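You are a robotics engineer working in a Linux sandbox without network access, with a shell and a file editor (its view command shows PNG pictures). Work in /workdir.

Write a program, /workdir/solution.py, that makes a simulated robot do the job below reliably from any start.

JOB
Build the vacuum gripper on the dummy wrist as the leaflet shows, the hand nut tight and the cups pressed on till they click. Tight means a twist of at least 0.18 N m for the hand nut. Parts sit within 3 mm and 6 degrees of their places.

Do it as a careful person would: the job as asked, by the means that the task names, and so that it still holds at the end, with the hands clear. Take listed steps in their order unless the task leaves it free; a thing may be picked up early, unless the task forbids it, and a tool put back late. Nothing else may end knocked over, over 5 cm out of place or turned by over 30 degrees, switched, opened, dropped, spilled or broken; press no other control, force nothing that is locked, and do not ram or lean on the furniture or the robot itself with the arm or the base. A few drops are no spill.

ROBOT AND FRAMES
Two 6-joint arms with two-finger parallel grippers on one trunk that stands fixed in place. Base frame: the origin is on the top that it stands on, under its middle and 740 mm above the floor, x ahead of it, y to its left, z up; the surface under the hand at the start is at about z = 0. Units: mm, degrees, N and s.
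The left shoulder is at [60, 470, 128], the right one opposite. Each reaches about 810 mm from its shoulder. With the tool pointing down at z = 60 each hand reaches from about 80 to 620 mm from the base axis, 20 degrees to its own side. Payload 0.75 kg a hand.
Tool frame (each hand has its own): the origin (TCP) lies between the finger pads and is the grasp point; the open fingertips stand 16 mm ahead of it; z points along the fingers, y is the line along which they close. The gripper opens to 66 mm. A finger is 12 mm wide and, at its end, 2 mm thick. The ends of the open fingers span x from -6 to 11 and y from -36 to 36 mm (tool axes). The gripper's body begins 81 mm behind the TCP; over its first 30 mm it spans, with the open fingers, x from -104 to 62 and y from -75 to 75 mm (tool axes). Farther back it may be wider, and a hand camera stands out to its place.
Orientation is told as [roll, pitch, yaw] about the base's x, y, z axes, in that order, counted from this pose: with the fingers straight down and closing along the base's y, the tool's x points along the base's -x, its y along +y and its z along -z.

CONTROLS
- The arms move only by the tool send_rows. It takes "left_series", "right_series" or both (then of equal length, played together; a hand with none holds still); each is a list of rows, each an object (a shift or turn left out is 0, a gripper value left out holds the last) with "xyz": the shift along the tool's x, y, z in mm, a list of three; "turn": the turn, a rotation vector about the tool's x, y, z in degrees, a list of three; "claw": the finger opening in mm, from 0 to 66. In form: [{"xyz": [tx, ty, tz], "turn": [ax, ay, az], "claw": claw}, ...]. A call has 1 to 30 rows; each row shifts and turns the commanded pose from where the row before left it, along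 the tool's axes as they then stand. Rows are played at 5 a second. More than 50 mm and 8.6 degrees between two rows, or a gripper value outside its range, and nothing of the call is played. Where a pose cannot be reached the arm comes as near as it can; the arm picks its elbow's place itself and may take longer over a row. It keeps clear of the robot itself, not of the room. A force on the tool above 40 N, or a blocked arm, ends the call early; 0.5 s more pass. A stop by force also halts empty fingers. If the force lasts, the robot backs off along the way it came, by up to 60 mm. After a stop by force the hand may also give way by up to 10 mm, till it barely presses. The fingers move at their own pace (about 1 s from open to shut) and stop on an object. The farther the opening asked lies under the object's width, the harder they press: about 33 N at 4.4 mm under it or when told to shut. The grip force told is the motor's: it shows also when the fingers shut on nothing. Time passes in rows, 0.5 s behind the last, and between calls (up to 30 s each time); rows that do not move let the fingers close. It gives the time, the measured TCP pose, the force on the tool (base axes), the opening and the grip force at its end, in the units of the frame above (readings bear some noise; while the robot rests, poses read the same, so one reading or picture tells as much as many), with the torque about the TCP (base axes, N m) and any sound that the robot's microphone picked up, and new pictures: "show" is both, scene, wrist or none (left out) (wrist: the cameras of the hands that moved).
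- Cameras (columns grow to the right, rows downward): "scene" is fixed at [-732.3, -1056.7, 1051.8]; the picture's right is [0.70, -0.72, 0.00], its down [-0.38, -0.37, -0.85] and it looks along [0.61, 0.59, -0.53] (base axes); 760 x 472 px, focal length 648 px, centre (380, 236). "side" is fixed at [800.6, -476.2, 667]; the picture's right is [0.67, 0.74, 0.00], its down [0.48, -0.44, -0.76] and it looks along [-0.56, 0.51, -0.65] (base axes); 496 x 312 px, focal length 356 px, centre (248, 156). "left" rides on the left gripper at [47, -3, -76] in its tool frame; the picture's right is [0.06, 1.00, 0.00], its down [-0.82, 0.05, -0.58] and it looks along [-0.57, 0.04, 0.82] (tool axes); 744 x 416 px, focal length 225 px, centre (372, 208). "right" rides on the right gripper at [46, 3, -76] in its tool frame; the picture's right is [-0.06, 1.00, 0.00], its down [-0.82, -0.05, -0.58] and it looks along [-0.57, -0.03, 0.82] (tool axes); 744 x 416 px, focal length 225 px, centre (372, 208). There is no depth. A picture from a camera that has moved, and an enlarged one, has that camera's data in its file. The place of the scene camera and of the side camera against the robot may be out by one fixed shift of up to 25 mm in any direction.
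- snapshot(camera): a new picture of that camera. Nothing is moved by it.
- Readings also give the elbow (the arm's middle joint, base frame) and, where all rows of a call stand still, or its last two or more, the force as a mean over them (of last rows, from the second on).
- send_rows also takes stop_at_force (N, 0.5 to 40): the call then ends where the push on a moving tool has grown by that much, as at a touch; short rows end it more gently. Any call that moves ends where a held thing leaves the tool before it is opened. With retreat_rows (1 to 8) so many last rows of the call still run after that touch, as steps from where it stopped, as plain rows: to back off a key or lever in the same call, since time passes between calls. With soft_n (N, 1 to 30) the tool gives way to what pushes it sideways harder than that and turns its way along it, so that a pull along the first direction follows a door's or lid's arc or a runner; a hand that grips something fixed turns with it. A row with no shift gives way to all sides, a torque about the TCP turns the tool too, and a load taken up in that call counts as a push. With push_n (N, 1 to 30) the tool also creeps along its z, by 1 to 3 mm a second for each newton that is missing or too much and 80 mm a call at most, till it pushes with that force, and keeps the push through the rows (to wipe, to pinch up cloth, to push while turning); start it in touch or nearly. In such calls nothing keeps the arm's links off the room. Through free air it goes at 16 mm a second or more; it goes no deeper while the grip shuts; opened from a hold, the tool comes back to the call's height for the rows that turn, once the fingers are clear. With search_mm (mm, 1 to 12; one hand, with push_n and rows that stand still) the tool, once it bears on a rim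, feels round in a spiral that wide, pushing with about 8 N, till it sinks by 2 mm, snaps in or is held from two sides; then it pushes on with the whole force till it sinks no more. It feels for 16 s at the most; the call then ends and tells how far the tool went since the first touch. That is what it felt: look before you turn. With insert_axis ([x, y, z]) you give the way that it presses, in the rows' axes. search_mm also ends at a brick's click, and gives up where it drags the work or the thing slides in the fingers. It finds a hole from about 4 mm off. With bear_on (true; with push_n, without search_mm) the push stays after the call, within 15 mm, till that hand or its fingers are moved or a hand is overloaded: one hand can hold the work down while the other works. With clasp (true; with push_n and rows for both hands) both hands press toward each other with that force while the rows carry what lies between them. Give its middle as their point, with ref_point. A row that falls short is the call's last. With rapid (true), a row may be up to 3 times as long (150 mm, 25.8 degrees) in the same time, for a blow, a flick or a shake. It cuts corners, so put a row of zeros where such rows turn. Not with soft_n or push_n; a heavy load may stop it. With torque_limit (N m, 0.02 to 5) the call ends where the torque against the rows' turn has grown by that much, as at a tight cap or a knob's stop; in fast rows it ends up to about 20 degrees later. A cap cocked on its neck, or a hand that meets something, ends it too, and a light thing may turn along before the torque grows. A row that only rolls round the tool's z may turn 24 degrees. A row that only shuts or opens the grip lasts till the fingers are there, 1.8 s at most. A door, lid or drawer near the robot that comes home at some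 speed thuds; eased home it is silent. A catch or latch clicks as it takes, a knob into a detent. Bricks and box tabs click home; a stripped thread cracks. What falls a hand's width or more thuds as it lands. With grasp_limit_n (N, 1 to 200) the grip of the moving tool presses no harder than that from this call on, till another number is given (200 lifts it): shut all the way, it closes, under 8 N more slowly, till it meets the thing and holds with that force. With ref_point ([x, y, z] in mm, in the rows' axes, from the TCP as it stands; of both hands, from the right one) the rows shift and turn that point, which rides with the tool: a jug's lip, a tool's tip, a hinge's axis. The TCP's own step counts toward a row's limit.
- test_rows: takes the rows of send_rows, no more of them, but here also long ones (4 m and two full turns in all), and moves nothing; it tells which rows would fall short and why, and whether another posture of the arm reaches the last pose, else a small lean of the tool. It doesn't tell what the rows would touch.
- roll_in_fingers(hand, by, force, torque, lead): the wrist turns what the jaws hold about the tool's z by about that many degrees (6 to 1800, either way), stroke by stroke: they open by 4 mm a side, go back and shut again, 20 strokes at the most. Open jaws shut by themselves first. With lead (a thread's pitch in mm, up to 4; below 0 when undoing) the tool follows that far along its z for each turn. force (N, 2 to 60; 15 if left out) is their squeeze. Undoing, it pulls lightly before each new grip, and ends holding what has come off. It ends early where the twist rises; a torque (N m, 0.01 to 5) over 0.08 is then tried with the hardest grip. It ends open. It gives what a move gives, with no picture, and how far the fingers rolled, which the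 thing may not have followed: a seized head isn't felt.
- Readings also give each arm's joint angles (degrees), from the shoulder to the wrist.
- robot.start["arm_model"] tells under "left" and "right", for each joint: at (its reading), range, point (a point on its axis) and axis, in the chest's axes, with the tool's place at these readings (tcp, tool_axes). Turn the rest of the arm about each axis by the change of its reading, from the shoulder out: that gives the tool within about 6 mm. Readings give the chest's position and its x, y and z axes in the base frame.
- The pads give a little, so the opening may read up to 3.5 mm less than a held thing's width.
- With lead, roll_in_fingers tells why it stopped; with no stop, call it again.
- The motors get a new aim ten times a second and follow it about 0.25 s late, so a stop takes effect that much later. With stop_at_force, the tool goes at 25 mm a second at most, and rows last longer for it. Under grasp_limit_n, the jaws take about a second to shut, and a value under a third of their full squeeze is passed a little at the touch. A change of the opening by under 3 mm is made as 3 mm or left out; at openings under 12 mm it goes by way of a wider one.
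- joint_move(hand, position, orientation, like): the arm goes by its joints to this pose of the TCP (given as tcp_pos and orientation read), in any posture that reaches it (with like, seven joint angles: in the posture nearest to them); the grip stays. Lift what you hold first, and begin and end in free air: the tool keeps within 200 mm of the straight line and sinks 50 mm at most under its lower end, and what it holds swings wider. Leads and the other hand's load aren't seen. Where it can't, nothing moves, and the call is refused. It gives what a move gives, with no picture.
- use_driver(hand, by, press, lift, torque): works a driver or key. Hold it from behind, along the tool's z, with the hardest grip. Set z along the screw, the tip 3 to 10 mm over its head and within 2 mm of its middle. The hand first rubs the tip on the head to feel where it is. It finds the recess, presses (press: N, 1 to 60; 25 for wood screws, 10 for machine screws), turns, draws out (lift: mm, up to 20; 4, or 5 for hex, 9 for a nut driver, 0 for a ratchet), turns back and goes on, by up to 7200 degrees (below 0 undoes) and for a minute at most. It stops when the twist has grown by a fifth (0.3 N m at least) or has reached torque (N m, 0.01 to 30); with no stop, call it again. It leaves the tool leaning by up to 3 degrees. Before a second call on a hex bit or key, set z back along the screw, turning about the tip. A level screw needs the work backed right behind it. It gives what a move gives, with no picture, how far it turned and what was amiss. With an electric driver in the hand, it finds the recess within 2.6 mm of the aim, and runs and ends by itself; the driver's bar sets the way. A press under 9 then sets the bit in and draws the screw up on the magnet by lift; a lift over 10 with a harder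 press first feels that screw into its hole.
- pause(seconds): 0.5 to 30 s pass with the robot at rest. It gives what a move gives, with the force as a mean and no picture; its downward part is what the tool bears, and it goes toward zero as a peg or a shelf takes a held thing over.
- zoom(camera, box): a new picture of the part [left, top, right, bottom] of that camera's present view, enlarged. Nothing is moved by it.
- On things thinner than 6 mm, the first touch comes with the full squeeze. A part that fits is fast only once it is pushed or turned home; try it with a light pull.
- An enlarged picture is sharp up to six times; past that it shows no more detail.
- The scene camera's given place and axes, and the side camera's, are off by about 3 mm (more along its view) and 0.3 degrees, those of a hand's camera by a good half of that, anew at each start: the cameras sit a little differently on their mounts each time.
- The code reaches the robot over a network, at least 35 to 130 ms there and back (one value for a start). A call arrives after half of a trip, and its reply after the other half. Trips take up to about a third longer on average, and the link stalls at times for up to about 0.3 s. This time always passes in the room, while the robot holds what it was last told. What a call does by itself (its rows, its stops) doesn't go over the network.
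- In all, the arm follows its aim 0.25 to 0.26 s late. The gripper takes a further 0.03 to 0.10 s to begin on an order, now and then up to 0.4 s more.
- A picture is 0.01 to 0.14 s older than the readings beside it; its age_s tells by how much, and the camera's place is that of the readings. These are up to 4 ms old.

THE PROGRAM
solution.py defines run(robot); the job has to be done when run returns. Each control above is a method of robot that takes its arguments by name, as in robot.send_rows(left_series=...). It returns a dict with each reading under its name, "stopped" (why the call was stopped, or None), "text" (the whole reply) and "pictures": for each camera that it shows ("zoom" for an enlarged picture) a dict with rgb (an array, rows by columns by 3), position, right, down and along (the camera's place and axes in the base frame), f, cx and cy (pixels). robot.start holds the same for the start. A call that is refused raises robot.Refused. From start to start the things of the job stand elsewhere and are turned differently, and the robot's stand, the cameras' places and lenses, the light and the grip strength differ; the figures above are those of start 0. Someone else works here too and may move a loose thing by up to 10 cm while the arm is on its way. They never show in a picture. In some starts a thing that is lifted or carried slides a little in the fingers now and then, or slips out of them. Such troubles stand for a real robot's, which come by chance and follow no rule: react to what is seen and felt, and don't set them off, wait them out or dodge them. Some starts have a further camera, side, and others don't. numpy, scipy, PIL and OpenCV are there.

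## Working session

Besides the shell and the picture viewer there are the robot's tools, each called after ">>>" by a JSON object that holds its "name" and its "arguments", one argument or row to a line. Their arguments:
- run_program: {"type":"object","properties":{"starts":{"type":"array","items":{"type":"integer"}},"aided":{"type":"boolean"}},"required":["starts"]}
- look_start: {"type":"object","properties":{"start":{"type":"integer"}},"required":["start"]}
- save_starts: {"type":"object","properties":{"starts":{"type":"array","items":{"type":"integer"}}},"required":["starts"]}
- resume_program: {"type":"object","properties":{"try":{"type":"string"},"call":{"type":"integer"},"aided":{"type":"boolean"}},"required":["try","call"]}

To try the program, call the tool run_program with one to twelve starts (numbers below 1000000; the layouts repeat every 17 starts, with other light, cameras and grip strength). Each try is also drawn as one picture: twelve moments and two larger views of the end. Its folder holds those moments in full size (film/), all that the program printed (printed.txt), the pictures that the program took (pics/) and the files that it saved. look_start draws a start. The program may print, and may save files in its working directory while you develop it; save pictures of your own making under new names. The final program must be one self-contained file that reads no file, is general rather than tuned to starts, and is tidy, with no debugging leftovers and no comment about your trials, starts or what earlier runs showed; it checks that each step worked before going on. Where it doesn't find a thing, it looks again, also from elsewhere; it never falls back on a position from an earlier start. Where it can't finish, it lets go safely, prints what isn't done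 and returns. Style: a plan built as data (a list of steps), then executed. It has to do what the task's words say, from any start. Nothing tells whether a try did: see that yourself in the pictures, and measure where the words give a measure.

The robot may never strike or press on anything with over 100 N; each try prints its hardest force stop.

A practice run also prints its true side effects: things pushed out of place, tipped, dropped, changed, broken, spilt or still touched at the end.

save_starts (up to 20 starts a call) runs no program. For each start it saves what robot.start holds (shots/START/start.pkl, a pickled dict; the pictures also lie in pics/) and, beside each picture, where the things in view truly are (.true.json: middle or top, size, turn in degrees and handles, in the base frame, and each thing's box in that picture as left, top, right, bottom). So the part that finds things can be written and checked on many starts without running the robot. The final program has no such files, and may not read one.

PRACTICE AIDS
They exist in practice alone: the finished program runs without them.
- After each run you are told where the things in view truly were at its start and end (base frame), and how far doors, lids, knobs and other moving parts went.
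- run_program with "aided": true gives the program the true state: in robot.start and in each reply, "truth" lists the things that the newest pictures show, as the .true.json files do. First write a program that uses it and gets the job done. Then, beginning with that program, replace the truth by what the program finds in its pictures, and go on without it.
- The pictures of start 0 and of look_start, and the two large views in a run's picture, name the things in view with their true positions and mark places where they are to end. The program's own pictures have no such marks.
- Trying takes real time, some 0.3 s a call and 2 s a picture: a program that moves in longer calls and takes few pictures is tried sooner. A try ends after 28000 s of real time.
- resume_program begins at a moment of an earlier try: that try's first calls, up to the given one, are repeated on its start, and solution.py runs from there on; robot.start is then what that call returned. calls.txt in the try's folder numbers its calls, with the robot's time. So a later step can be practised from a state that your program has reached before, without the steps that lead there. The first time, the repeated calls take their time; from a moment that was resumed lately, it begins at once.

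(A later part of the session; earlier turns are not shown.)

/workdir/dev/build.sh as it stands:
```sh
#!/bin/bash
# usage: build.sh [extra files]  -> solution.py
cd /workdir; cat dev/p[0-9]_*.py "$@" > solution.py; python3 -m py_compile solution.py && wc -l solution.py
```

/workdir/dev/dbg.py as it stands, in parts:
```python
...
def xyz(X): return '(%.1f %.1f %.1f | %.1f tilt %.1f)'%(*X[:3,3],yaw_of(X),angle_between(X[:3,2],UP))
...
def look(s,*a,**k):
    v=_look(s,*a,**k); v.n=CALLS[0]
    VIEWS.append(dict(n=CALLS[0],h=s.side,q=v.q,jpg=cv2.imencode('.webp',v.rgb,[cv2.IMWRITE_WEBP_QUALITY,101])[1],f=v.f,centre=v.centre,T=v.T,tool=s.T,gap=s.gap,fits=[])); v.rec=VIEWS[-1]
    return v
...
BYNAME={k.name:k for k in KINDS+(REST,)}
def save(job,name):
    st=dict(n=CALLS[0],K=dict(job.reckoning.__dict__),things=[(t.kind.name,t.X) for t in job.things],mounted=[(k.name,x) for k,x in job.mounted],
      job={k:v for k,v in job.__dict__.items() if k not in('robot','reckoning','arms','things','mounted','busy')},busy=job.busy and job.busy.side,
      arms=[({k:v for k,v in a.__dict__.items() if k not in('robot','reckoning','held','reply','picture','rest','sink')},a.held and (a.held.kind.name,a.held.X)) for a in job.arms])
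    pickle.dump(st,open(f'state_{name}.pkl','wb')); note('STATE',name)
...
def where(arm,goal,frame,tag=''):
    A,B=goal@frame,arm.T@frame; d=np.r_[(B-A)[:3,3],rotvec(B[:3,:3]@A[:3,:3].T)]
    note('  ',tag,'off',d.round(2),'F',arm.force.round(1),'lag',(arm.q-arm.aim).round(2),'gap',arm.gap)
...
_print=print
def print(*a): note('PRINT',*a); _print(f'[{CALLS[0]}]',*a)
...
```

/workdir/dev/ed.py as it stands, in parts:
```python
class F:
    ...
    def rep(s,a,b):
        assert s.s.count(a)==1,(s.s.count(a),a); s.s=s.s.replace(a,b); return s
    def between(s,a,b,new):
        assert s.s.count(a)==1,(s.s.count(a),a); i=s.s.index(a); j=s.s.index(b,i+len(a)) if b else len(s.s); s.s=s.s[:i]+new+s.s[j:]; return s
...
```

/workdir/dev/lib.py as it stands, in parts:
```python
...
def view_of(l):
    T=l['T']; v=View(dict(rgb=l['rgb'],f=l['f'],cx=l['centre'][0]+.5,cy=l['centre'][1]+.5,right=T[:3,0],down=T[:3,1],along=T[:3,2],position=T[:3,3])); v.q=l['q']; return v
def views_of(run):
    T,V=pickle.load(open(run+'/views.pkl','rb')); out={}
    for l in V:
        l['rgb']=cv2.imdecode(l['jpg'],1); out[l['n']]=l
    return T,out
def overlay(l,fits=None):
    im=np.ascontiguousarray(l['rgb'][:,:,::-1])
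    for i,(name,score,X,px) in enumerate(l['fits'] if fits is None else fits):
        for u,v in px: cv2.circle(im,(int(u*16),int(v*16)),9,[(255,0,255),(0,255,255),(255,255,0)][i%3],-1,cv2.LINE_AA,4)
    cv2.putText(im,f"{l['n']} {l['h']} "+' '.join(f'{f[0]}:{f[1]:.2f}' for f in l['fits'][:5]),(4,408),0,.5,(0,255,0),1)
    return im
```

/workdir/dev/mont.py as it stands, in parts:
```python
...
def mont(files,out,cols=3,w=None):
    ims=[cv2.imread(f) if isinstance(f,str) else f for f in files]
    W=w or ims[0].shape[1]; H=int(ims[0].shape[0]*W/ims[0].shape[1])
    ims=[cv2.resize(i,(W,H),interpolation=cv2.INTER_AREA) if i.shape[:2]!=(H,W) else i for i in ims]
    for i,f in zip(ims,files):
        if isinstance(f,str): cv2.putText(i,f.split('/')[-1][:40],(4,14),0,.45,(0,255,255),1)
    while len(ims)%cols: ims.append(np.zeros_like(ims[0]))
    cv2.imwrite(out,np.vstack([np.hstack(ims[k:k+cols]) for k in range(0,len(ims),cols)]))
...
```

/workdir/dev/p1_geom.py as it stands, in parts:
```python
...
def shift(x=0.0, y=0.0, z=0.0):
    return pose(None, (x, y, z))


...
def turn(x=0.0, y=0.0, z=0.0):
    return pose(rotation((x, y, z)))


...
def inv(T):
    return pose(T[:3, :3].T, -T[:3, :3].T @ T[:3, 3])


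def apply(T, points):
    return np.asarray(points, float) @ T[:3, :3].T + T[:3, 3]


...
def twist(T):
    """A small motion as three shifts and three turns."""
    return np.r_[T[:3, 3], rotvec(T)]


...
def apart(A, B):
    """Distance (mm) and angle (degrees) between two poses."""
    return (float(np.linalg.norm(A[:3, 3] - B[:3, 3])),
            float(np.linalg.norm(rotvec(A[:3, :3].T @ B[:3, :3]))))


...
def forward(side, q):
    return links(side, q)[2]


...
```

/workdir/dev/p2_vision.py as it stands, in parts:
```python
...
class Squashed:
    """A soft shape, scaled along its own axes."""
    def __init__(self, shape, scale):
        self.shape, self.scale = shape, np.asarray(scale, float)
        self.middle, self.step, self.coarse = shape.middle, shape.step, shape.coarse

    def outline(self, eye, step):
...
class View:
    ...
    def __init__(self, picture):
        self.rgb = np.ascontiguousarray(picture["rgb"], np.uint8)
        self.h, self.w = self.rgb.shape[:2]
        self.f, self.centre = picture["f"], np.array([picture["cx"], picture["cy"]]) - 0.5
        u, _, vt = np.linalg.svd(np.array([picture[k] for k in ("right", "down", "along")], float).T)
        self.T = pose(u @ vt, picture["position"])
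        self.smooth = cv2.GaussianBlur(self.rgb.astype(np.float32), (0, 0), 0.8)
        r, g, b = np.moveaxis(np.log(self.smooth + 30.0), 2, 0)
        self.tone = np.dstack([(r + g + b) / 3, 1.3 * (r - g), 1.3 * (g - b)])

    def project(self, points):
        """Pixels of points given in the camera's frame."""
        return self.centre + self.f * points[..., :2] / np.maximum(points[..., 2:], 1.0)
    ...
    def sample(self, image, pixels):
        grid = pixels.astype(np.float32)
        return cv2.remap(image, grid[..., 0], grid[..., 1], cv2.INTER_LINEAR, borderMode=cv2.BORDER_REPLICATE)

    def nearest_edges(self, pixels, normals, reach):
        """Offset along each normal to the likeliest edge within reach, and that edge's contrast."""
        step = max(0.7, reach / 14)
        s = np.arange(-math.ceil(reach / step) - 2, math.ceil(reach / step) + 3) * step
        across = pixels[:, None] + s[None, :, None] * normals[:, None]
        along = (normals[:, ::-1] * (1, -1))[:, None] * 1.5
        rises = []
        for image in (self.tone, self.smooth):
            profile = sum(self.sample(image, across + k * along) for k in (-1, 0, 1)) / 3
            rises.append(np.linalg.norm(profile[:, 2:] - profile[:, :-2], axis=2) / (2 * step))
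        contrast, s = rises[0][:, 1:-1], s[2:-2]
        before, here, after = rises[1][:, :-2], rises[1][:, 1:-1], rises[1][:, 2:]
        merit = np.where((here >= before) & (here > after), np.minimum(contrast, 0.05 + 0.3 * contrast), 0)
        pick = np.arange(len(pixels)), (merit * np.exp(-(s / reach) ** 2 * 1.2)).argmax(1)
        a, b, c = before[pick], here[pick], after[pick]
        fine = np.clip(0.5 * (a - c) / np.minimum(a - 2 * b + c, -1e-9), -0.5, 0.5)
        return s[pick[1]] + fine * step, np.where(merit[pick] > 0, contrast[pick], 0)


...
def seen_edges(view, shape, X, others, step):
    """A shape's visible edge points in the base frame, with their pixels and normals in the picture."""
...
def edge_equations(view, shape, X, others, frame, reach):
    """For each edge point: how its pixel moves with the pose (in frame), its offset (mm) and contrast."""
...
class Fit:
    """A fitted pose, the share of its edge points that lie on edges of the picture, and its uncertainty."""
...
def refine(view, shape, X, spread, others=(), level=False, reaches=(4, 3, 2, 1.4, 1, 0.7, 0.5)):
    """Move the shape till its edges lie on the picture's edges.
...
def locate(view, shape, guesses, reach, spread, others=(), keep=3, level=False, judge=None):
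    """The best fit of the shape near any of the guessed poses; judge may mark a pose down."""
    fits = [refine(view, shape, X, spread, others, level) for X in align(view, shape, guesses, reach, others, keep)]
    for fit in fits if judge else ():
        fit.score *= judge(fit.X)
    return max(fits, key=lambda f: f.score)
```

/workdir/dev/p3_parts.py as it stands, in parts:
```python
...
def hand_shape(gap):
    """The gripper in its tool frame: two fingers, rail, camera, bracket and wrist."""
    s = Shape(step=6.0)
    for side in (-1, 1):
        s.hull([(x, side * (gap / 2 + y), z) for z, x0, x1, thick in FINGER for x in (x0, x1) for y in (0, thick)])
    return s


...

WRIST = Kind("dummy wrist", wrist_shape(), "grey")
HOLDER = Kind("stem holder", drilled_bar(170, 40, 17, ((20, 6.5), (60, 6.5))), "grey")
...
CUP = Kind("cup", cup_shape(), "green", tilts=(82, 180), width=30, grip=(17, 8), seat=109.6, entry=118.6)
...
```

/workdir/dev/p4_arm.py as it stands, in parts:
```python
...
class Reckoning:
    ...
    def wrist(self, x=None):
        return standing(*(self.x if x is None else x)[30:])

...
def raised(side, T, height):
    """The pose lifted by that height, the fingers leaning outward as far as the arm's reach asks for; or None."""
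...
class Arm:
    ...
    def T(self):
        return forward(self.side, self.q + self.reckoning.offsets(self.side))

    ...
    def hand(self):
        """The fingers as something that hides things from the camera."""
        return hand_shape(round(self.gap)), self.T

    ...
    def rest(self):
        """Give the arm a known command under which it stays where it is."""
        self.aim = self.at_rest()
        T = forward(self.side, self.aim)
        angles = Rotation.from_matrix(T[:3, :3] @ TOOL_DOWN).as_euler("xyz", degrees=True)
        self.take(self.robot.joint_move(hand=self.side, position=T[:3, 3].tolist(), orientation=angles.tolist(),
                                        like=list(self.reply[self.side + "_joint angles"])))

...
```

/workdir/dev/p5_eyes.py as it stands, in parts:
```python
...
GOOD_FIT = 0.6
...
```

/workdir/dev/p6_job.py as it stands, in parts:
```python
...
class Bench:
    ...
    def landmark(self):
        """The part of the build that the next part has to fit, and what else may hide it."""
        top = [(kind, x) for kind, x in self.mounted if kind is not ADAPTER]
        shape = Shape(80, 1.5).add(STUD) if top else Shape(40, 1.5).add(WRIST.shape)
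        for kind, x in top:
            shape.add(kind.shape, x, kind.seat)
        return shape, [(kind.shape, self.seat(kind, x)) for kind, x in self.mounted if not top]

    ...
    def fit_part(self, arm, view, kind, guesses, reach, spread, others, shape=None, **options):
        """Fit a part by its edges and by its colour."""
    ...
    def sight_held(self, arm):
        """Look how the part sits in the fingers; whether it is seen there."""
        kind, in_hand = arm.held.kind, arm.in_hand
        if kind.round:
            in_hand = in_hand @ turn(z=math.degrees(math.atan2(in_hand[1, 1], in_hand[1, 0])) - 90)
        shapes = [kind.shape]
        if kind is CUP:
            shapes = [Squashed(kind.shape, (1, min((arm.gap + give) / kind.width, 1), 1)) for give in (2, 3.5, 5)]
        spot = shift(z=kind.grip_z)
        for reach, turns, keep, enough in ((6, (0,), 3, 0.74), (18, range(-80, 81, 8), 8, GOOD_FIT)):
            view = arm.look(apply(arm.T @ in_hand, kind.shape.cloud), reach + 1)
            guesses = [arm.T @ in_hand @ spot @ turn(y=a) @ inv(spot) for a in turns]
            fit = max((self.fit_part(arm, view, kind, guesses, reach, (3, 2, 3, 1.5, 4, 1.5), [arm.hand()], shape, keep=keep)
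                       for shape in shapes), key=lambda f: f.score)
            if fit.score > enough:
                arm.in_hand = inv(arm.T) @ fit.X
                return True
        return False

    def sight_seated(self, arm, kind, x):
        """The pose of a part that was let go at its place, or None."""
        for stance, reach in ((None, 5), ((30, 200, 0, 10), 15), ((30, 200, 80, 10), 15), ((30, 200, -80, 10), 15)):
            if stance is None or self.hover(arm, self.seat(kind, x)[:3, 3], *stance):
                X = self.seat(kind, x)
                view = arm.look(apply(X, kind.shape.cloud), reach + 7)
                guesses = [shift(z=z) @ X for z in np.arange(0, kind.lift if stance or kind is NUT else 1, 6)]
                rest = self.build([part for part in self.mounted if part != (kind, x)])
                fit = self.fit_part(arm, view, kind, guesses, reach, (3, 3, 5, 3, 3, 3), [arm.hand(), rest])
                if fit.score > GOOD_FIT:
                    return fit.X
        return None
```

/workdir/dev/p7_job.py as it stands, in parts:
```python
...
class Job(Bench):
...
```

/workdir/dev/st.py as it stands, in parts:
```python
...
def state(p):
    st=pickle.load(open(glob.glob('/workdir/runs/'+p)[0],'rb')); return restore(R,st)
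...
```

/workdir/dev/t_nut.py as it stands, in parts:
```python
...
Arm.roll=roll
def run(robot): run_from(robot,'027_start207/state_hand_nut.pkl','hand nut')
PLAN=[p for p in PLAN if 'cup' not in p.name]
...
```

```bash
cd /workdir; cat dev/lib.py; cat dev/st.py; cat dev/ed.py; W=170 dev/lg 029_start209 'STATE cup+87' 70
```

```text
import glob,json,pickle,os,sys
for _f in sorted(glob.glob('/workdir/dev/p[0-9]_*.py')): exec(compile(open(_f).read(),_f,'exec'))
np.set_printoptions(precision=2,suppress=True,linewidth=170)
def load(f):
    p=json.load(open(f.replace('.png','.json'))); p['rgb']=cv2.imread(f)[:,:,::-1]; return View(p)
def draw(view,items,scale=1,step=1.0,img=None):
    "items: (shape, T_cam_obj)"
    if img is None: img=cv2.resize(view.rgb[:,:,::-1],None,fx=scale,fy=scale,interpolation=cv2.INTER_CUBIC).copy()
    for sh,T in items:
        P,_=sh.outline(inv(T)[:3,3],step); C=apply(T,P); ok=C[:,2]>5
        for s2,T2 in items: ok&=~s2.hides(apply(inv(T2),C),inv(T2)[:3,3])
        for u,v in (view.project(C[ok])+.5)*scale-.5:
            if abs(u)<1e4 and abs(v)<1e4: cv2.circle(img,(int(u*16),int(v*16)),10,(255,0,255),-1,cv2.LINE_AA,4)
    return img
from dev.mont import mont
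def view_of(l):
    T=l['T']; v=View(dict(rgb=l['rgb'],f=l['f'],cx=l['centre'][0]+.5,cy=l['centre'][1]+.5,right=T[:3,0],down=T[:3,1],along=T[:3,2],position=T[:3,3])); v.q=l['q']; return v
def views_of(run):
    T,V=pickle.load(open(run+'/views.pkl','rb')); out={}
    for l in V:
        l['rgb']=cv2.imdecode(l['jpg'],1); out[l['n']]=l
    return T,out
def overlay(l,fits=None):
    im=np.ascontiguousarray(l['rgb'][:,:,::-1])
    for i,(name,score,X,px) in enumerate(l['fits'] if fits is None else fits):
        for u,v in px: cv2.circle(im,(int(u*16),int(v*16)),9,[(255,0,255),(0,255,255),(255,255,0)][i%3],-1,cv2.LINE_AA,4)
    cv2.putText(im,f"{l['n']} {l['h']} "+' '.join(f'{f[0]}:{f[1]:.2f}' for f in l['fits'][:5]),(4,408),0,.5,(0,255,0),1)
    return im
from dev.lib import *
exec(open('/workdir/dev/dbg.py').read().split('def restore')[1].split('def where')[0].join(['def restore','']))
BYNAME={k.name:k for k in KINDS+(REST,)}; CALLS=[0]
class R: start=None
def state(p):
    st=pickle.load(open(glob.glob('/workdir/runs/'+p)[0],'rb')); return restore(R,st)
def xyz(X): return '(%.1f %.1f %.1f | %.1f tilt %.1f)'%(*X[:3,3],yaw_of(X),angle_between(X[:3,2],UP))
class F:
    def __init__(s,n): s.p='/workdir/dev/'+n+'.py'; s.s=open(s.p).read()
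    def rep(s,a,b):
        assert s.s.count(a)==1,(s.s.count(a),a); s.s=s.s.replace(a,b); return s
    def between(s,a,b,new):
        assert s.s.count(a)==1,(s.s.count(a),a); i=s.s.index(a); j=s.s.index(b,i+len(a)) if b else len(s.s); s.s=s.s[:i]+new+s.s[j:]; return s
    def save(s): open(s.p,'w').write(s.s)
[361] STATE cup+87
[361] TAKE cup right slant 0 0 cost 0.1 room 15.0 (391.5 -112.9 0.5 | -0.1 tilt 0.1) q [47. 34. 80. -0. 66. 2.] [67. 38. 52. 0. 91. -7.]
[365] fit cup score 0.86 n 100 (391.6 -113.7 -0.2 | -0.1 tilt 0.4) moved [ 0.1 -0.8 -0.7 -0.3 -0.1 -0.1]
[368] settled in 0 off [ 0.7 -0.46 0.7 0.13 0.04 -0.24] F [1.1 1.5 2.3] gap 45.2
[370] gap 17.5
[372] fit cup score 0.78 n 80 (262.8 17.9 138.0 | 71.5 tilt 0.7) moved [ 0.1 -1.6 2.5 -0.7 0.1 -3.2]
[372] fit cup score 0.83 n 72 (263.1 18.8 137.0 | 70.8 tilt 0.6) moved [ 1. -1.6 1.5 -0.3 -0.7 -3.9]
[372] fit cup score 0.60 n 66 (263.4 19.1 136.4 | 73.1 tilt 1.1) moved [ 1.4 -1.8 0.9 -0.4 -1.1 -1.6]
[373] fit build score 0.89 n 397 (261.0 -68.7 0.5 | 89.8 tilt 1.1) moved [ 1.1 1. 0.5 1.1 -0.1 0.1]
[377] settled in 0 off [ 0.44 0.05 11.49 -0.17 0.06 -0.16] F [ 4.3 10. 2.1] gap 26.0
[383] lowered 7(0.4,-0.1) 5(0.7,0.3) 4(0.3,0.4) 0(0.4,0.6) 5(0.1,-0.1) 8(0.4,0.4) F [-0.5 -0.5 -2.4] tilt 1.1
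[384] {'push_n': 9, 'search_mm': 3} t 581.8 went: [0.1, 1.2, -7.2] / it sank and bears again, or is held from two sides [cmd=meas]
[385] pressed [ 0.7 2.6 -7.9] at (264.4 20.5 109.7 | 70.7 tilt 3.0) F [0.1 0.7 6.3] gap 25.8 rest [-0.1 0. 0.3] [-1.1 -2.5 1.4]
[386] bear 12 off [-0.28 -0.63 -1.62 0.25 0.05 -0.25] F [-2.1 -6.1 16.8] gap 25.8
[387] bear 18 off [-0.29 -0.98 -4.49 -0.13 0.58 -0.47] F [-0.4 -3.9 20.3] gap 24.5
[388] {} t 588.1 heard: snap
[388] bear 23 off [-1.03 -1.7 -4.28 -0.23 0.91 -0.4 ] F [-0.9 -3.3 25.4] gap 24.2
[393] fit cup score 0.86 n 101 (262.3 17.4 109.6 | 89.7 tilt 0.4) moved [-0. 0.5 0. 0. 0.4 0.1]
[393] STATE cup+47
[393] TAKE cup right slant 0 0 cost 0.2 room 42.8 (91.1 -212.7 -0.3 | -0.0 tilt 0.4) q [ 83. -3. 136. 0. 47. -7.] [ 66. 28. 67. 0. 84. -24.]
[396] fit cup score 0.86 n 102 (90.9 -212.1 -0.1 | 0.1 tilt 0.4) moved [-0.2 0.5 0.2 -0. -0.2 0.1]
[399] settled in 0 off [-0.08 -0.4 0.19 -0.02 -0.01 -0.07] F [-0.1 -0.1 1.9] gap 44.0
[401] gap 17.5
[403] fit cup score 0.77 n 80 (261.8 -23.7 145.3 | 89.1 tilt 1.4) moved [-0.6 -0.7 1.6 -0.9 0.5 -0.4]
[403] fit cup score 0.73 n 72 (261.9 -22.3 143.7 | 89.3 tilt 1.9) moved [ 0.8 -0.8 -0. -0.9 -0.8 -0.3]
[403] fit cup score 0.61 n 67 (262.2 -21.7 142.9 | 89.4 tilt 2.4) moved [ 1.4 -1.1 -0.8 -1. -1.3 -0.1]
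[404] fit build score 0.93 n 334 (261.9 -67.5 -0.2 | 89.7 tilt 0.8) moved [ 2.1 0.2 -0.2 0.1 -0.8 0.1]
[408] settled in 0 off [-0.29 -0.27 12.29 0.05 0.19 -0.14] F [0.3 0.8 1.9] gap 26.0
[413] lowered 9(-0.1,-0.4) 5(0.5,-0.9) 2(0.8,-0.4) 1(0.7,-0.1) 1(0.8,0.3) F [ 0.2 -0.1 16.3] tilt 0.8
[414] {} t 623.9 heard: snap
[414] bear 12 off [-0.01 -0.58 -1.02 0.06 0.27 -0.11] F [-0.6 -4.1 15.4] gap 26.0
[419] fit cup score 0.87 n 102 (262.3 -22.6 109.8 | 89.7 tilt 0.5) moved [-0. 0.1 0.2 0.1 0.4 -0. ]
[419] STATE cup-47
[419] TAKE cup right slant 0 0 cost 0.1 room 13.4 (402.2 -374.8 -0.2 | -0.6 tilt 0.3) q [ 16. 12. 116. -0. 52. 16.] [60. 12. 93. 0. 75. 1.]
[422] fit cup score 0.86 n 102 (401.0 -375.4 -0.2 | -0.7 tilt 0.3) moved [-1.2 -0.6 -0. -0.1 0.4 -0.1]
[425] settled in 0 off [-0.04 -0.28 -0.87 -0.03 0.33 -0.2 ] F [0.8 0.9 2.1] gap 44.0
[427] gap 17.0
[429] fit cup score 0.74 n 78 (260.5 -117.3 140.1 | 60.3 tilt 1.4) moved [-1. -1. 1.9 -0.6 1.2 0.9]
[429] fit cup score 0.82 n 70 (260.9 -116.6 139.1 | 61.4 tilt 0.5) moved [-0.3 -0.9 0.9 0. 0.4 2. ]
[429] fit cup score 0.72 n 61 (261.3 -116.1 138.4 | 60.2 tilt 0.3) moved [ 0.4 -1. 0.2 0.3 -0.2 0.9]
[430] fit build score 0.84 n 475 (264.5 -69.7 0.5 | 89.6 tilt 1.5) moved [-0.2 -2.3 0.5 -1.5 0.2 -0.1]
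[435] settled in 1 off [-0.43 -0.72 10.61 -0.32 0.32 -0.12] F [0.5 0.6 2.4] gap 26.0
[440] lowered 7(-0.2,-0.4) 4(0.8,-0.6) 1(0.9,-0.6) 0(1.1,-0.2) 0(1.5,0.3) F [ 0.1 -0.4 16. ] tilt 0.8
[441] {} t 661.0 heard: snap
[441] bear 12 off [-0.47 -0.45 -0.98 0.46 0.06 -0.24] F [-0.3 0.1 16.4] gap 25.8
[446] fit cup score 0.87 n 102 (261.2 -116.2 109.8 | 90.0 tilt 0.3) moved [0.4 0.3 0.2 0.3 0.2 0.5]
[446] STATE cup-87
[446] TAKE cup right slant 0 0 cost 0.5 room 18.0 (386.3 0.9 -0.4 | -0.0 tilt 0.2) q [55. 54. 43. -0. 83. -5.] [ 58. 5. 101. 0. 73. -32.]
[449] fit cup score 0.87 n 101 (385.6 0.6 -0.8 | -0.0 tilt 0.5) moved [-0.7 -0.3 -0.4 -0.3 0.5 -0. ]
[452] settled in 0 off [ 0.11 0.48 -0.62 -0.03 0.12 -0.07] F [-2. -3. 0.3] gap 43.8
[454] gap 17.0
[456] fit cup score 0.59 n 75 (261.9 -156.9 136.9 | 88.5 tilt 1.3) moved [-0.6 -1. 2.7 -1.2 0.4 -0.8]
[456] fit cup score 0.60 n 68 (261.4 -157.3 137.3 | 89.3 tilt 1.5) moved [-1. -0.4 3. -0.8 1. -0. ]
[456] fit cup score 0.74 n 63 (261.1 -157.2 137.2 | 89.9 tilt 1.3) moved [-0.9 -0.1 2.9 0.7 0.8 0.6]
[457] fit build score 0.84 n 297 (262.3 -67.9 1.1 | 89.6 tilt 0.3) moved [ 1.7 -0.3 1.1 -0. -0.3 0.1]
[461] settled in 0 off [ 0.08 0.44 13.36 0.03 0.06 0.03] F [0.9 1.6 3. ] gap 25.8
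[466] {} t 696.2 heard: snap
[466] lowered 10(0.3,0.4) 7(0.6,-0.5) 3(0.8,-0.6) 2(0.9,-0.5) 1(1.1,-0.0) F [-1.7 -2.7 16.5] tilt 0.6
[471] fit cup score 0.87 n 103 (261.4 -156.7 109.9 | 89.1 tilt 0.6) moved [-0.2 -0.1 0.3 -0.3 0.6 -0.4]
[471] STATE clear_the_hands
[473] PRINT The vacuum gripper is built.
```

```bash
cd /workdir; for r in 027_start200 027_start204 029_start204; do echo $r; sed -n '/STATE cup+87/,$p' runs/$r/log.txt | grep -o '^\[[0-9]*\].*\(TAKE cup [a-z]*\|gap [0-9.]*\|PRINT.*\)' | sed 's/off.*gap/gap/; s/pressed.*gap/pressed gap/; s/  */ /g' | tr '\n' ';' | cut -c1-1800; echo; done; sed -n '368,378p' runs/029_start209/calls.txt; sed -n '450,460p;474,490p' runs/029_start204/calls.txt
```

```text
027_start200
[345] TAKE cup right;[351] settled in 0 gap 45.3;[353] gap 18.3;[360] settled in 0 gap 26.4;[362] pressed gap 26.4;[364] pressed gap 26.4;[367] TAKE cup right;[373] settled in 0 gap 44.3;[375] gap 18.3;[381] settled in 0 gap 26.4;[383] pressed gap 26.4;[385] pressed gap 26.4;[387] pressed gap 25.4;[395] settled in 0 gap 25.4;[397] pressed gap 25.4;[399] pressed gap 24.5;[401] pressed gap 24.5;[409] settled in 0 gap 24.2;[411] pressed gap 24.2;[413] pressed gap 24.2;[416] TAKE cup right;[422] settled in 0 gap 44.3;[424] gap 18.0;[430] settled in 0 gap 26.7;[432] pressed gap 26.7;[434] pressed gap 26.4;[437] TAKE cup right;[443] settled in 0 gap 44.6;[445] gap 18.3;[451] settled in 0 gap 26.7;[453] pressed gap 26.7;[455] pressed gap 26.7;[460] PRINT The vacuum gripper is built.;

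027_start204
[334] TAKE cup left;[341] settled in 0 gap 44.6;[343] gap 16.8;[349] settled in 0 gap 25.3;[351] pressed gap 25.3;[353] pressed gap 25.3;[356] TAKE cup right;[363] settled in 0 gap 44.4;[365] gap 17.2;[369] settled in 0 gap 17.2;[374] TAKE cup left;[384] settled in 2 gap 44.2;[386] gap 16.3;[393] settled in 0 gap 24.6;[395] pressed gap 24.6;[397] pressed gap 24.6;[400] TAKE cup right;[407] settled in 0 gap 44.4;[409] gap 17.2;[418] settled in 3 gap 25.8;[420] pressed gap 25.8;[422] pressed gap 25.5;[425] TAKE cup right;[431] settled in 0 gap 43.7;[433] gap 17.0;[437] settled in 0 gap 17.0;[442] TAKE cup right;[450] settled in 1 gap 43.9;[452] gap 15.2;[458] settled in 0 gap 23.9;[460] pressed gap 23.9;[462] pressed gap 23.9;[464] pressed gap 23.7;[466] pressed gap 21.4;[473] settled in 0 gap 21.4;[475] pressed gap 21.4;[477] pressed gap 21.2;[486] PRINT fit the cup at -87 mm: the cup is not at its place;[507] TAKE cup right;[514] settled in 0 gap 44.2;[516] gap 18.4;[521] settled in 0 gap 18.4;[526] TAKE cup right;[533] settled in 0 gap 44.4;[535] gap 17.5;[541] settled in 0 gap 26.0;[543] pressed gap 26.0;[545] pressed gap 26.0;[550] PRINT The vacuum gripper is built.;

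029_start204
[416] TAKE cup left;[423] settled in 0 gap 45.1;[425] gap 17.2;[432] settled in 0 gap 25.8;[439] bear 12 gap 25.8;[444] TAKE cup right;[451] settled in 0 gap 44.4;[453] gap 17.5;[457] settled in 0 gap 17.2;[464] TAKE cup left;[474] settled in 2 gap 43.7;[476] gap 15.0;[480] PRINT fit the cup at +47 mm: the cup has shifted in the fingers;[490] settled in 0 gap 23.9;[496] TAKE cup left;[502] settled in 0 gap 43.9;[504] gap 16.8;[508] PRINT fit the cup at +47 mm: the cup has shifted in the fingers;[516] settled in 0 gap 25.5;[523] TAKE cup left;[529] settled in 0 gap 44.4;[531] gap 16.8;[534] PRINT fit the cup at +47 mm: the cup has shifted in the fingers;[542] settled in 0 gap 24.6;[550] TAKE cup left;[557] settled in 1 gap 43.7;[559] gap 17.5;[562] PRINT fit the cup at +47 mm: the cup has shifted in the fingers;[571] settled in 0 gap 26.0;[578] TAKE cup left;[585] settled in 0 gap 43.9;[587] gap 17.0;[594] settled in 0 gap 25.8;[600] bear 12 gap 25.8;[605] TAKE cup right;[612] settled in 0 gap 44.4;[614] gap 17.7;[621] settled in 0 gap 26.5;[626] bear 12 gap 26.5;[627] bear 18 gap 26.5;[632] TAKE cup right;[638] settled in 0 gap 44.4;[640] gap 17.2;[644] settled in 0 gap 17.2;[651] TAKE cup right;[658] settled in 0 gap 44.2;[660] gap 16.8;[670] settled in 3 gap 25.3;[675] bear 12 gap 25.3;[682] PRINT The vacuum gripper is built.;

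368 559.2 s send_rows
369 560.4 s send_rows
370 562.0 s send_rows
371 566.4 s send_rows
372 566.5 s zoom
373 566.9 s zoom
374 568.2 s send_rows
375 569.4 s send_rows
376 570.2 s send_rows
377 571.0 s send_rows
378 571.9 s send_rows
450 686.4 s send_rows
451 687.3 s send_rows
452 688.5 s send_rows
453 690.1 s send_rows
454 695.5 s send_rows
455 695.8 s zoom
456 697.8 s send_rows
457 698.8 s send_rows
458 699.6 s send_rows
459 700.4 s send_rows
460 701.6 s send_rows
474 729.1 s send_rows
475 730.4 s send_rows
476 732.0 s send_rows
477 738.6 s send_rows
478 740.1 s send_rows
479 740.2 s zoom
480 740.6 s zoom
481 741.8 s joint_move
482 743.4 s send_rows
483 743.5 s zoom
484 743.9 s zoom
485 751.0 s send_rows
486 753.6 s send_rows
487 753.8 s zoom
488 754.1 s zoom
489 756.6 s send_rows
490 757.6 s send_rows
```

```bash
cd /workdir; cat > dev/y1.py <<'E'
from dev.st import *
job=state('029_start210/state_stem+47.pkl'); T,V=views_of('runs/029_start210'); l=V[190]; v=view_of(l)
shape,others=job.landmark(); others=others+[(hand_shape(9),l['tool'])]
X0=job.reckoning.wrist(); Xw=v.T@l['fits'][0][2]
def stats(X):
    J,off,c=edge_equations(v,shape,X,others,X,0.5); return np.percentile(c,[5,10,20,30,50,70,90]).round(3), (np.abs(off)<0.45).mean()
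for dx in (-9,-6,-3,0,3):
    f=refine(v,shape,Xw@shift(dx),(4,4,3,1,1,1),others); print(dx,'%.2f'%f.score,xyz(f.X),stats(f.X))
g=np.linalg.norm(v.tone[:,2:]-v.tone[:,:-2],axis=2)/2
b=v.smooth.mean(2)[:,1:-1]
for lo,hi in((0,20),(20,35),(35,50),(50,80),(80,120),(120,255)):
    m=(b>=lo)&(b<hi)
    if m.any(): print(lo,hi,m.mean().round(2),np.percentile(g[m],[25,50,75]).round(4))
E
dev/py dev/y1.py
```

```text
-9 0.90 (262.2 -118.6 -0.9 | 89.3 tilt 2.4) (array([0.03, 0.1 , 0.17, 0.21, 0.24, 0.27, 0.32]), np.float64(0.9078947368421053))
-6 0.91 (262.1 -118.9 -1.0 | 89.3 tilt 2.3) (array([0.04, 0.1 , 0.16, 0.21, 0.24, 0.27, 0.31]), np.float64(0.9049180327868852))
-3 0.88 (262.1 -119.0 -1.0 | 89.3 tilt 2.3) (array([0.04, 0.11, 0.16, 0.21, 0.24, 0.27, 0.31]), np.float64(0.898360655737705))
0 0.86 (262.3 -113.0 -0.9 | 89.3 tilt 2.4) (array([0.01, 0.01, 0.03, 0.07, 0.22, 0.25, 0.29]), np.float64(0.8704318936877077))
3 0.89 (262.3 -110.3 -0.9 | 89.3 tilt 2.4) (array([0.01, 0.01, 0.02, 0.09, 0.21, 0.25, 0.28]), np.float64(0.92))
0 20 0.02 [0.02 0.03 0.07]
20 35 0.15 [0.01 0.02 0.03]
35 50 0.05 [0.01 0.02 0.03]
50 80 0.19 [0.01 0.01 0.02]
80 120 0.34 [0.01 0.01 0.01]
120 255 0.23 [0.   0.01 0.01]
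```

```bash
cd /workdir; cat > dev/y2.py <<'E'
from dev.st import *
import collections
out=collections.defaultdict(list); rng=np.random.default_rng(0)
def noise_map(v):
    g=np.zeros(v.tone.shape[:2],np.float32); g[:,1:-1]=np.linalg.norm(v.tone[:,2:]-v.tone[:,:-2],axis=2)/2
    return cv2.medianBlur(np.clip(g*2000,0,255).astype(np.uint8),21).astype(np.float32)/2000
def scores(v,N,shape,X,others):
    pts,px,nm=seen_edges(v,shape,X,others,shape.step)
    if len(px)<20: return None
    J,off,c=edge_equations(v,shape,X,others,X,0.5*max(shape.coarse,1)); grain=np.linalg.norm(X[:3,3]-v.T[:3,3])/v.f
    on=np.abs(off)<max(.3,grain); n=v.sample(N,px[None])[0]; k=len(px)/(len(px)+15)
    return [k*np.mean(on&(c>0.008))]+[k*np.mean(on&(c>np.maximum(0.008,a*n))) for a in (1.2,1.6,2.0)]+[k*np.mean(on*np.clip((c/np.maximum(n,0.004)-0.8)/1.2,0,1))]
for run in ['029_start210','029_start209','029_start218','027_start200','027_start203','027_start207','027_start208','026_start2']:
    T,V=views_of(glob.glob('runs/'+run)[0]); ns=[]
    for n,l in V.items():
        if not l['fits']: continue
        name,sc,Xc,_=max(l['fits'],key=lambda f:f[1])
        if name not in BYNAME and name!='dummy wrist' or sc<0.7: continue
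        v=view_of(l); kind=BYNAME.get(name,WRIST); X=v.T@Xc; others=[(hand_shape(round(l['gap'])),l['tool'])]
        held=np.linalg.norm((inv(l['tool'])@X)[:3,3])<45 and l['gap']<kind.width+2
        if held and kind is CUP: continue
        N=noise_map(v); s=scores(v,N,kind.shape,X,others); ns.append(np.median(N))
        if s is None: continue
        out[name+(' held' if held else ''),'true'].append(s)
        if rng.random()<0.5:
            a=rng.random()*6.28; Y=shift(9*np.cos(a),9*np.sin(a))@X; f=refine(v,kind.shape,Y,(14,14,5,1.5,1.5,6),others,True,reaches=(2,1.4,1,.7,.5))
            if apart(f.X,X)[0]>4:
                s=scores(v,N,kind.shape,f.X,others)
                if s: out[name+(' held' if held else ''),'false'].append(s)
    print(run,np.median(ns).round(4),flush=True)
for k in sorted(out):
    a=np.array(out[k]); print('%-28s %3d'%(' '.join(k),len(a)),*(np.percentile(a,p,axis=0) for p in((0,10,50) if k[1]=='true' else (100,90,50))))
E
dev/py dev/y2.py
```

```text
029_start210 0.0105
029_start209 0.0043
029_start218 0.004
027_start200 0.0055
027_start203 0.0055
027_start207 0.0045
027_start208 0.0035
026_start2 0.0055
adapter false                 13 [0.74 0.59 0.53 0.49 0.57] [0.68 0.52 0.42 0.36 0.49] [0.56 0.36 0.24 0.19 0.35]
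adapter true                  23 [0.8  0.78 0.76 0.75 0.77] [0.85 0.81 0.8  0.8  0.81] [0.91 0.91 0.91 0.91 0.91]
adapter held false             3 [0.71 0.48 0.35 0.3  0.44] [0.68 0.47 0.34 0.28 0.43] [0.56 0.44 0.31 0.19 0.41]
adapter held true              8 [0.83 0.82 0.82 0.82 0.82] [0.85 0.85 0.85 0.84 0.85] [0.9  0.9  0.9  0.89 0.9 ]
clamp strip false             10 [0.77 0.66 0.66 0.66 0.69] [0.68 0.41 0.38 0.34 0.43] [0.35 0.29 0.23 0.19 0.3 ]
clamp strip true              23 [0.74 0.38 0.19 0.12 0.32] [0.78 0.55 0.48 0.45 0.52] [0.92 0.92 0.92 0.92 0.92]
clamp strip held false         3 [0.68 0.67 0.67 0.65 0.67] [0.59 0.57 0.57 0.55 0.58] [0.26 0.18 0.16 0.15 0.2 ]
clamp strip held true          7 [0.8  0.8  0.8  0.79 0.8 ] [0.81 0.81 0.81 0.81 0.81] [0.87 0.87 0.87 0.87 0.87]
cup false                     34 [0.69 0.48 0.31 0.2  0.38] [0.45 0.34 0.24 0.17 0.35] [0.31 0.25 0.15 0.09 0.3 ]
cup true                      81 [0.71 0.71 0.71 0.69 0.7 ] [0.84 0.84 0.83 0.82 0.83] [0.86 0.86 0.86 0.86 0.86]
dummy wrist false             19 [0.68 0.54 0.5  0.48 0.53] [0.6  0.49 0.46 0.45 0.49] [0.52 0.41 0.35 0.31 0.39]
dummy wrist true              32 [0.76 0.72 0.72 0.71 0.72] [0.82 0.81 0.8  0.8  0.81] [0.9  0.89 0.89 0.87 0.89]
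hand nut false                13 [0.6  0.4  0.3  0.25 0.39] [0.53 0.38 0.28 0.21 0.37] [0.43 0.33 0.19 0.12 0.32]
hand nut true                 31 [0.85 0.85 0.85 0.82 0.85] [0.88 0.88 0.87 0.86 0.87] [0.9  0.9  0.9  0.89 0.9 ]
hand nut held false            5 [0.69 0.47 0.32 0.2  0.4 ] [0.68 0.46 0.29 0.17 0.4 ] [0.48 0.35 0.23 0.12 0.37]
hand nut held true            11 [0.84 0.84 0.79 0.75 0.82] [0.85 0.85 0.82 0.76 0.83] [0.87 0.87 0.86 0.84 0.86]
manifold false                10 [0.77 0.73 0.69 0.65 0.72] [0.75 0.67 0.63 0.6  0.66] [0.5  0.32 0.23 0.18 0.28]
manifold true                 25 [0.72 0.68 0.62 0.61 0.66] [0.87 0.86 0.86 0.86 0.86] [0.92 0.92 0.9  0.9  0.91]
manifold held false            5 [0.65 0.61 0.56 0.55 0.59] [0.65 0.6  0.56 0.54 0.59] [0.64 0.59 0.55 0.53 0.58]
manifold held true             8 [0.84 0.84 0.84 0.84 0.84] [0.85 0.85 0.85 0.85 0.85] [0.87 0.87 0.87 0.87 0.87]
stem false                    57 [0.84 0.58 0.41 0.29 0.51] [0.77 0.46 0.28 0.18 0.4 ] [0.43 0.28 0.19 0.13 0.31]
stem true                    120 [0.72 0.67 0.64 0.54 0.66] [0.81 0.8  0.78 0.75 0.79] [0.84 0.84 0.83 0.82 0.83]
stem held false               20 [0.8  0.55 0.37 0.29 0.45] [0.79 0.51 0.32 0.23 0.41] [0.6  0.38 0.25 0.16 0.35]
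stem held true                37 [0.75 0.7  0.66 0.6  0.68] [0.81 0.76 0.72 0.69 0.75] [0.83 0.81 0.79 0.76 0.8 ]
stem holder false              4 [0.74 0.37 0.29 0.27 0.38] [0.72 0.36 0.29 0.27 0.37] [0.54 0.32 0.19 0.15 0.29]
stem holder true              15 [0.7  0.28 0.1  0.04 0.23] [0.74 0.39 0.23 0.15 0.33] [0.79 0.75 0.75 0.73 0.75]
```

```bash
cd /workdir; cat > dev/y3.py <<'E'
exec(open('/workdir/dev/y2.py').read().split("for run in")[0])
ims=[]
for run in ['029_start210','029_start209','029_start218','027_start200','027_start203','027_start207','027_start208','026_start2']:
    T,V=views_of(glob.glob('runs/'+run)[0])
    for n,l in V.items():
        if not l['fits']: continue
        f=max(l['fits'],key=lambda f:f[1]); name,sc,Xc,_=f
        if name not in('clamp strip','stem holder','manifold') or sc<0.6: continue
        v=view_of(l); kind=BYNAME.get(name,WRIST); X=v.T@Xc; others=[(hand_shape(round(l['gap'])),l['tool'])]
        s=scores(v,noise_map(v),kind.shape,X,others)
        if s and s[2]<0.66: print(run,n,name,np.round(s,2)); ims.append(overlay(l,[f]))
mont(ims[:16],'pics/a.png',4,380)
E
dev/py dev/y3.py
```

```text
029_start210 46 manifold [0.72 0.68 0.62 0.61 0.66]
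029_start210 57 clamp strip [0.77 0.38 0.19 0.12 0.32]
029_start210 58 stem holder [0.79 0.41 0.25 0.16 0.36]
029_start210 68 clamp strip [0.74 0.49 0.41 0.38 0.47]
029_start210 69 stem holder [0.7  0.44 0.28 0.22 0.38]
029_start218 63 clamp strip [0.74 0.46 0.3  0.23 0.39]
029_start218 64 stem holder [0.76 0.53 0.45 0.42 0.51]
029_start218 67 stem holder [0.76 0.56 0.42 0.39 0.5 ]
027_start200 40 clamp strip [0.68 0.35 0.16 0.09 0.28]
027_start200 46 stem holder [0.73 0.28 0.1  0.04 0.23]
027_start203 40 clamp strip [0.67 0.38 0.24 0.19 0.34]
027_start203 46 stem holder [0.79 0.49 0.36 0.32 0.47]
027_start203 47 stem holder [0.75 0.38 0.21 0.15 0.32]
027_start203 69 stem holder [0.63 0.46 0.33 0.25 0.42]
027_start207 41 clamp strip [0.66 0.59 0.52 0.47 0.56]
027_start207 66 stem holder [0.7  0.38 0.21 0.16 0.33]
027_start208 66 clamp strip [0.63 0.38 0.14 0.09 0.29]
027_start208 68 stem holder [0.6  0.34 0.16 0.1  0.28]
027_start208 73 stem holder [0.7  0.43 0.27 0.23 0.38]
026_start2 41 clamp strip [0.62 0.28 0.16 0.12 0.25]
026_start2 48 stem holder [0.62 0.3  0.19 0.14 0.27]
026_start2 60 clamp strip [0.63 0.38 0.14 0.09 0.3 ]
026_start2 61 stem holder [0.64 0.41 0.2  0.15 0.32]
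026_start2 77 clamp strip [0.63 0.53 0.43 0.42 0.49]
```

View /workdir/pics/a.png

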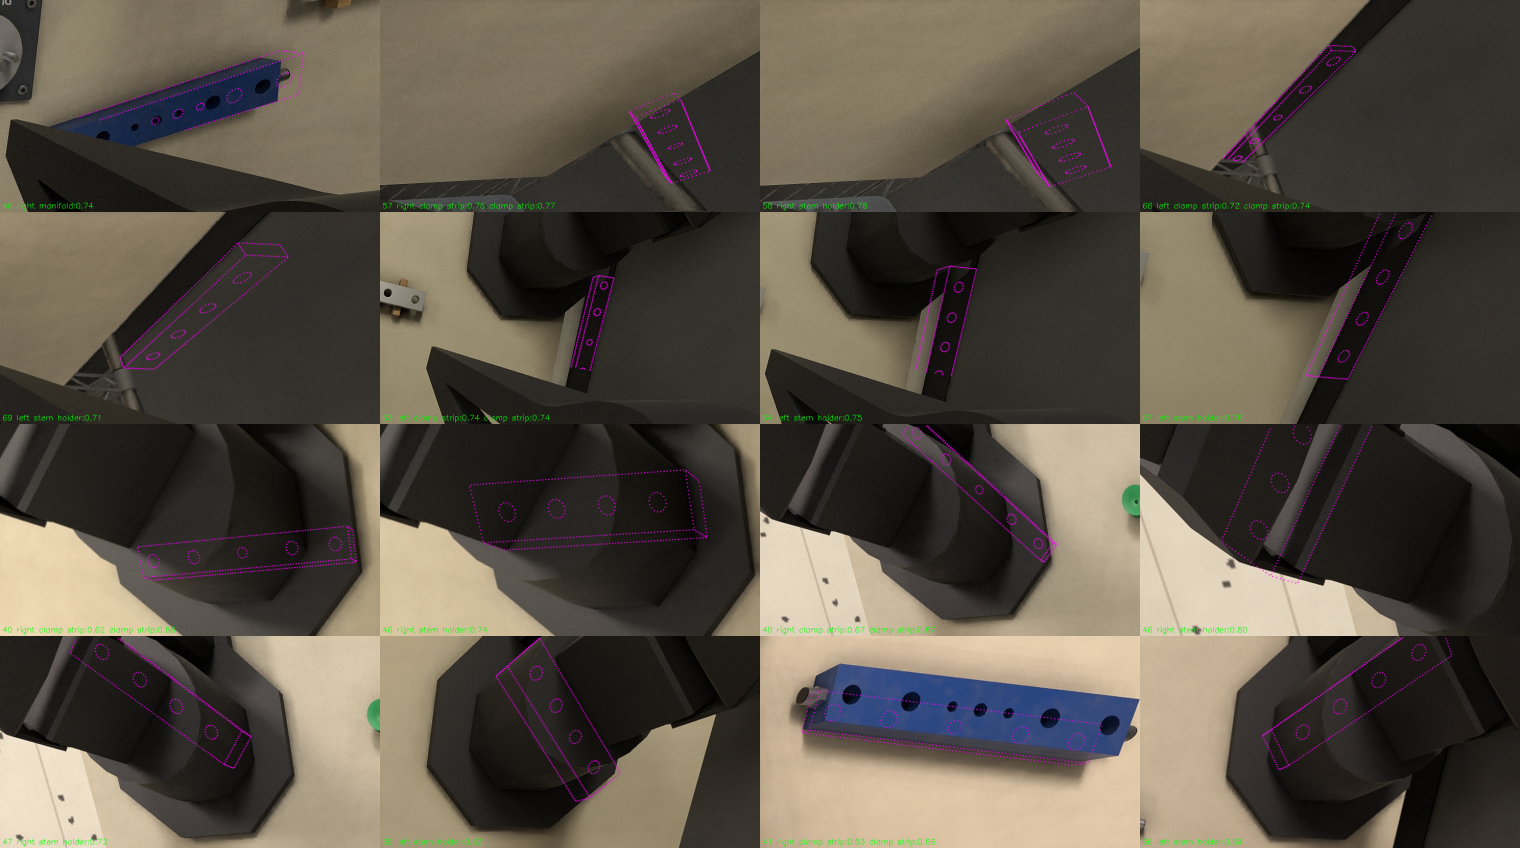

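```bash
cd /workdir; cat > /tmp/e.py <<'E'
import sys; sys.path.insert(0,'/workdir/dev')
from ed import F
f=F('p2_vision')
f.rep('''        self.tone = np.dstack([(r + g + b) / 3, 1.3 * (r - g), 1.3 * (g - b)])
''','''        self.tone = np.dstack([(r + g + b) / 3, 1.3 * (r - g), 1.3 * (g - b)])
        steep = np.linalg.norm(np.gradient(self.tone, axis=1), axis=2)
        self.noise = cv2.medianBlur(np.clip(2000 * steep, 0, 255).astype(np.uint8), 21).astype(np.float32) / 2000
''')
f.rep('''        return s[pick[1]] + fine * step, np.where(merit[pick] > 0, contrast[pick], 0)
''','''        real = (merit[pick] > 0) & (contrast[pick] > 1.6 * self.sample(self.noise, pixels[None])[0] / max(step, 1.0))
        return s[pick[1]] + fine * step, np.where(real, contrast[pick], 0)
''')
f.rep('''    for fit in fits if judge else ():
''','''    X = max(fits, key=lambda f: f.score).X
    fits += [refine(view, shape, X @ shift(along), spread, others, level)
             for along in ((-18, -12, -6, 6, 12, 18) if shape.lines else ()) if abs(along) <= reach + 6]
    for fit in fits if judge else ():
''')
f.rep('''    """The best fit of the shape near any of the guessed poses; judge may mark a pose down."""''',
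'''    """The best fit of the shape near any of the guessed poses, bars also slid lengthwise; judge may mark it down."""''')
f.rep('''        self.middle, self.step, self.coarse = shape.middle, shape.step, shape.coarse
''','''        self.middle, self.step, self.coarse, self.lines = shape.middle, shape.step, shape.coarse, shape.lines
''')
f.save()
f=F('p6_job')
f.between('''        shapes = [kind.shape]
        if kind is CUP:''','''    def sight_seated(''','''        shapes = [Squashed(kind.shape, (1, y, 1)) for y in np.arange(1.0, 0.55, -0.06)] if kind is CUP else [kind.shape]
        spot, best = shift(z=kind.grip_z), Fit(None)
        for reach, turns, keep in ((6, (0,), 3), (18, range(-80, 81, 8), 6)):
            view = arm.look(apply(arm.T @ in_hand, kind.shape.cloud), reach + 1)
            guesses = [arm.T @ in_hand @ spot @ turn(y=a) @ inv(spot) for a in turns]
            for shape in shapes:
                fit = self.fit_part(arm, view, kind, guesses, reach, (3, 2, 3, 1.5, 4, 1.5), [arm.hand()], shape, keep=keep)
                best = max(best, fit, key=lambda f: f.score)
            if best.score > 0.7:
                break
        if best.score > GOOD_FIT:
            arm.in_hand = inv(arm.T) @ best.X
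        return best.score > GOOD_FIT

''')
f.save()
E
python3 /tmp/e.py; cat > dev/t_probe.py <<'E'
def run(robot):
    job=Job(robot); arm=job.arms[1]; arm.rest()
    def rows(poses):
        P=[forward(arm.side,arm.aim)]+poses
        return [dict(xyz=twist(inv(a)@b)[:3].tolist(),turn=twist(inv(a)@b)[3:].tolist()) for a,b in zip(P,P[1:])]
    for q in ([59.4,-33.1,158.9,-2.3,52.8,45.1],[60.7,-33.1,158.9,-2.2,52.6,-28.6],[63,-16,153,0,44,20]):
        T=forward('right',np.array(q))
        t=time.time(); r=robot.test_rows(right_series=rows([raised('right',T,h) for h in (160,100,60,40,20,10,0)])); _print(r,time.time()-t)
E
dev/build.sh dev/dbg.py dev/t_probe.py
```

```text
1852 solution.py
```

>>> {"name": "run_program", "arguments": {
  "starts": [218]
}}

```text
start 218: the program ran to its end; ended at 1 s after 4 calls; force stops 0; side effects: none; picture: runs/030_start218/film.png
truly, at the start (base frame, mm): wrist adapter middle [287.0, -211.0, 8.0], turned -141.0 degrees; vacuum manifold middle [285.0, 127.0, 11.0], turned 111.0 degrees; cup stem middle [339.0, -47.0, 26.0], turned 110.0 degrees; cup stem middle [335.0, -326.0, 26.0], turned 32.0 degrees; cup stem middle [130.0, -363.0, 26.0], turned -156.0 degrees; cup stem middle [182.0, -278.0, 26.0], turned -89.0 degrees; clamp strip middle [136.0, 206.0, 18.0], turned -100.0 degrees; hand nut middle [13.0, -207.0, 9.0], turned -162.0 degrees; suction cup middle [187.0, 11.0, 12.0], turned -108.0 degrees; suction cup middle [285.0, -57.0, 12.0], turned -73.0 degrees; suction cup middle [91.0, -190.0, 12.0], turned -104.0 degrees; suction cup middle [83.0, -131.0, 12.0], turned -118.0 degrees; leaflet middle [518.0, -188.0, 133.0], turned -103.0 degrees; stem holder middle [255.0, -355.0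, 9.0], turned -90.0 degrees; strip rest middle [136.0, 206.0, 7.0], turned -100.0 degrees
truly, at the end (base frame, mm): wrist adapter middle [287.0, -211.0, 8.0], turned -141.0 degrees; vacuum manifold middle [285.0, 127.0, 11.0], turned 111.0 degrees; cup stem middle [339.0, -47.0, 26.0], turned 110.0 degrees; cup stem middle [335.0, -326.0, 26.0], turned 32.0 degrees; cup stem middle [130.0, -363.0, 26.0], turned -156.0 degrees; cup stem middle [182.0, -278.0, 26.0], turned -89.0 degrees; clamp strip middle [136.0, 206.0, 18.0], turned -100.0 degrees; hand nut middle [13.0, -207.0, 9.0], turned -162.0 degrees; suction cup middle [187.0, 11.0, 12.0], turned -108.0 degrees; suction cup middle [285.0, -57.0, 12.0], turned -73.0 degrees; suction cup middle [91.0, -190.0, 12.0], turned -104.0 degrees; suction cup middle [83.0, -131.0, 12.0], turned -118.0 degrees; leaflet middle [518.0, -188.0, 133.0], turned -103.0 degrees; stem holder middle [255.0, -355.0, 9.0], turned -90.0 degrees; strip rest middle [136.0, 206.0, 7.0], turned -100.0 degrees
{'stopped': None, 'text': "right hand would fall short: row 3, 4, 5, 6, 7 (row 3: the arm would meet the robot's body; short by 6.0 mm and 0.0 degrees; no clear posture reaches the last pose from here)", 'right hand would fall short': "row 3, 4, 5, 6, 7 (row 3: the arm would meet the robot's body; short by 6.0 mm and 0.0 degrees; no clear posture reaches the last pose from here)", 'pictures': {}} 0.3809995651245117
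{'stopped': None, 'text': "right hand would fall short: row 5, 6, 7 (row 5: the arm would meet the robot's body; short by 12.0 mm and 0.0 degrees; no clear posture reaches the last pose from here; it does with the tool turned by [-11.0, 10.0, 0.0] degrees about the base axes)", 'right hand would fall short': "row 5, 6, 7 (row 5: the arm would meet the robot's body; short by 12.0 mm and 0.0 degrees; no clear posture reaches the last pose from here; it does with the tool turned by [-11.0, 10.0, 0.0] degrees about the base axes)", 'pictures': {}} 0.2779200077056885
{'stopped': None, 'text': 'every row is in reach', 'every row is in reach': '', 'pictures': {}} 0.17508602142333984
```

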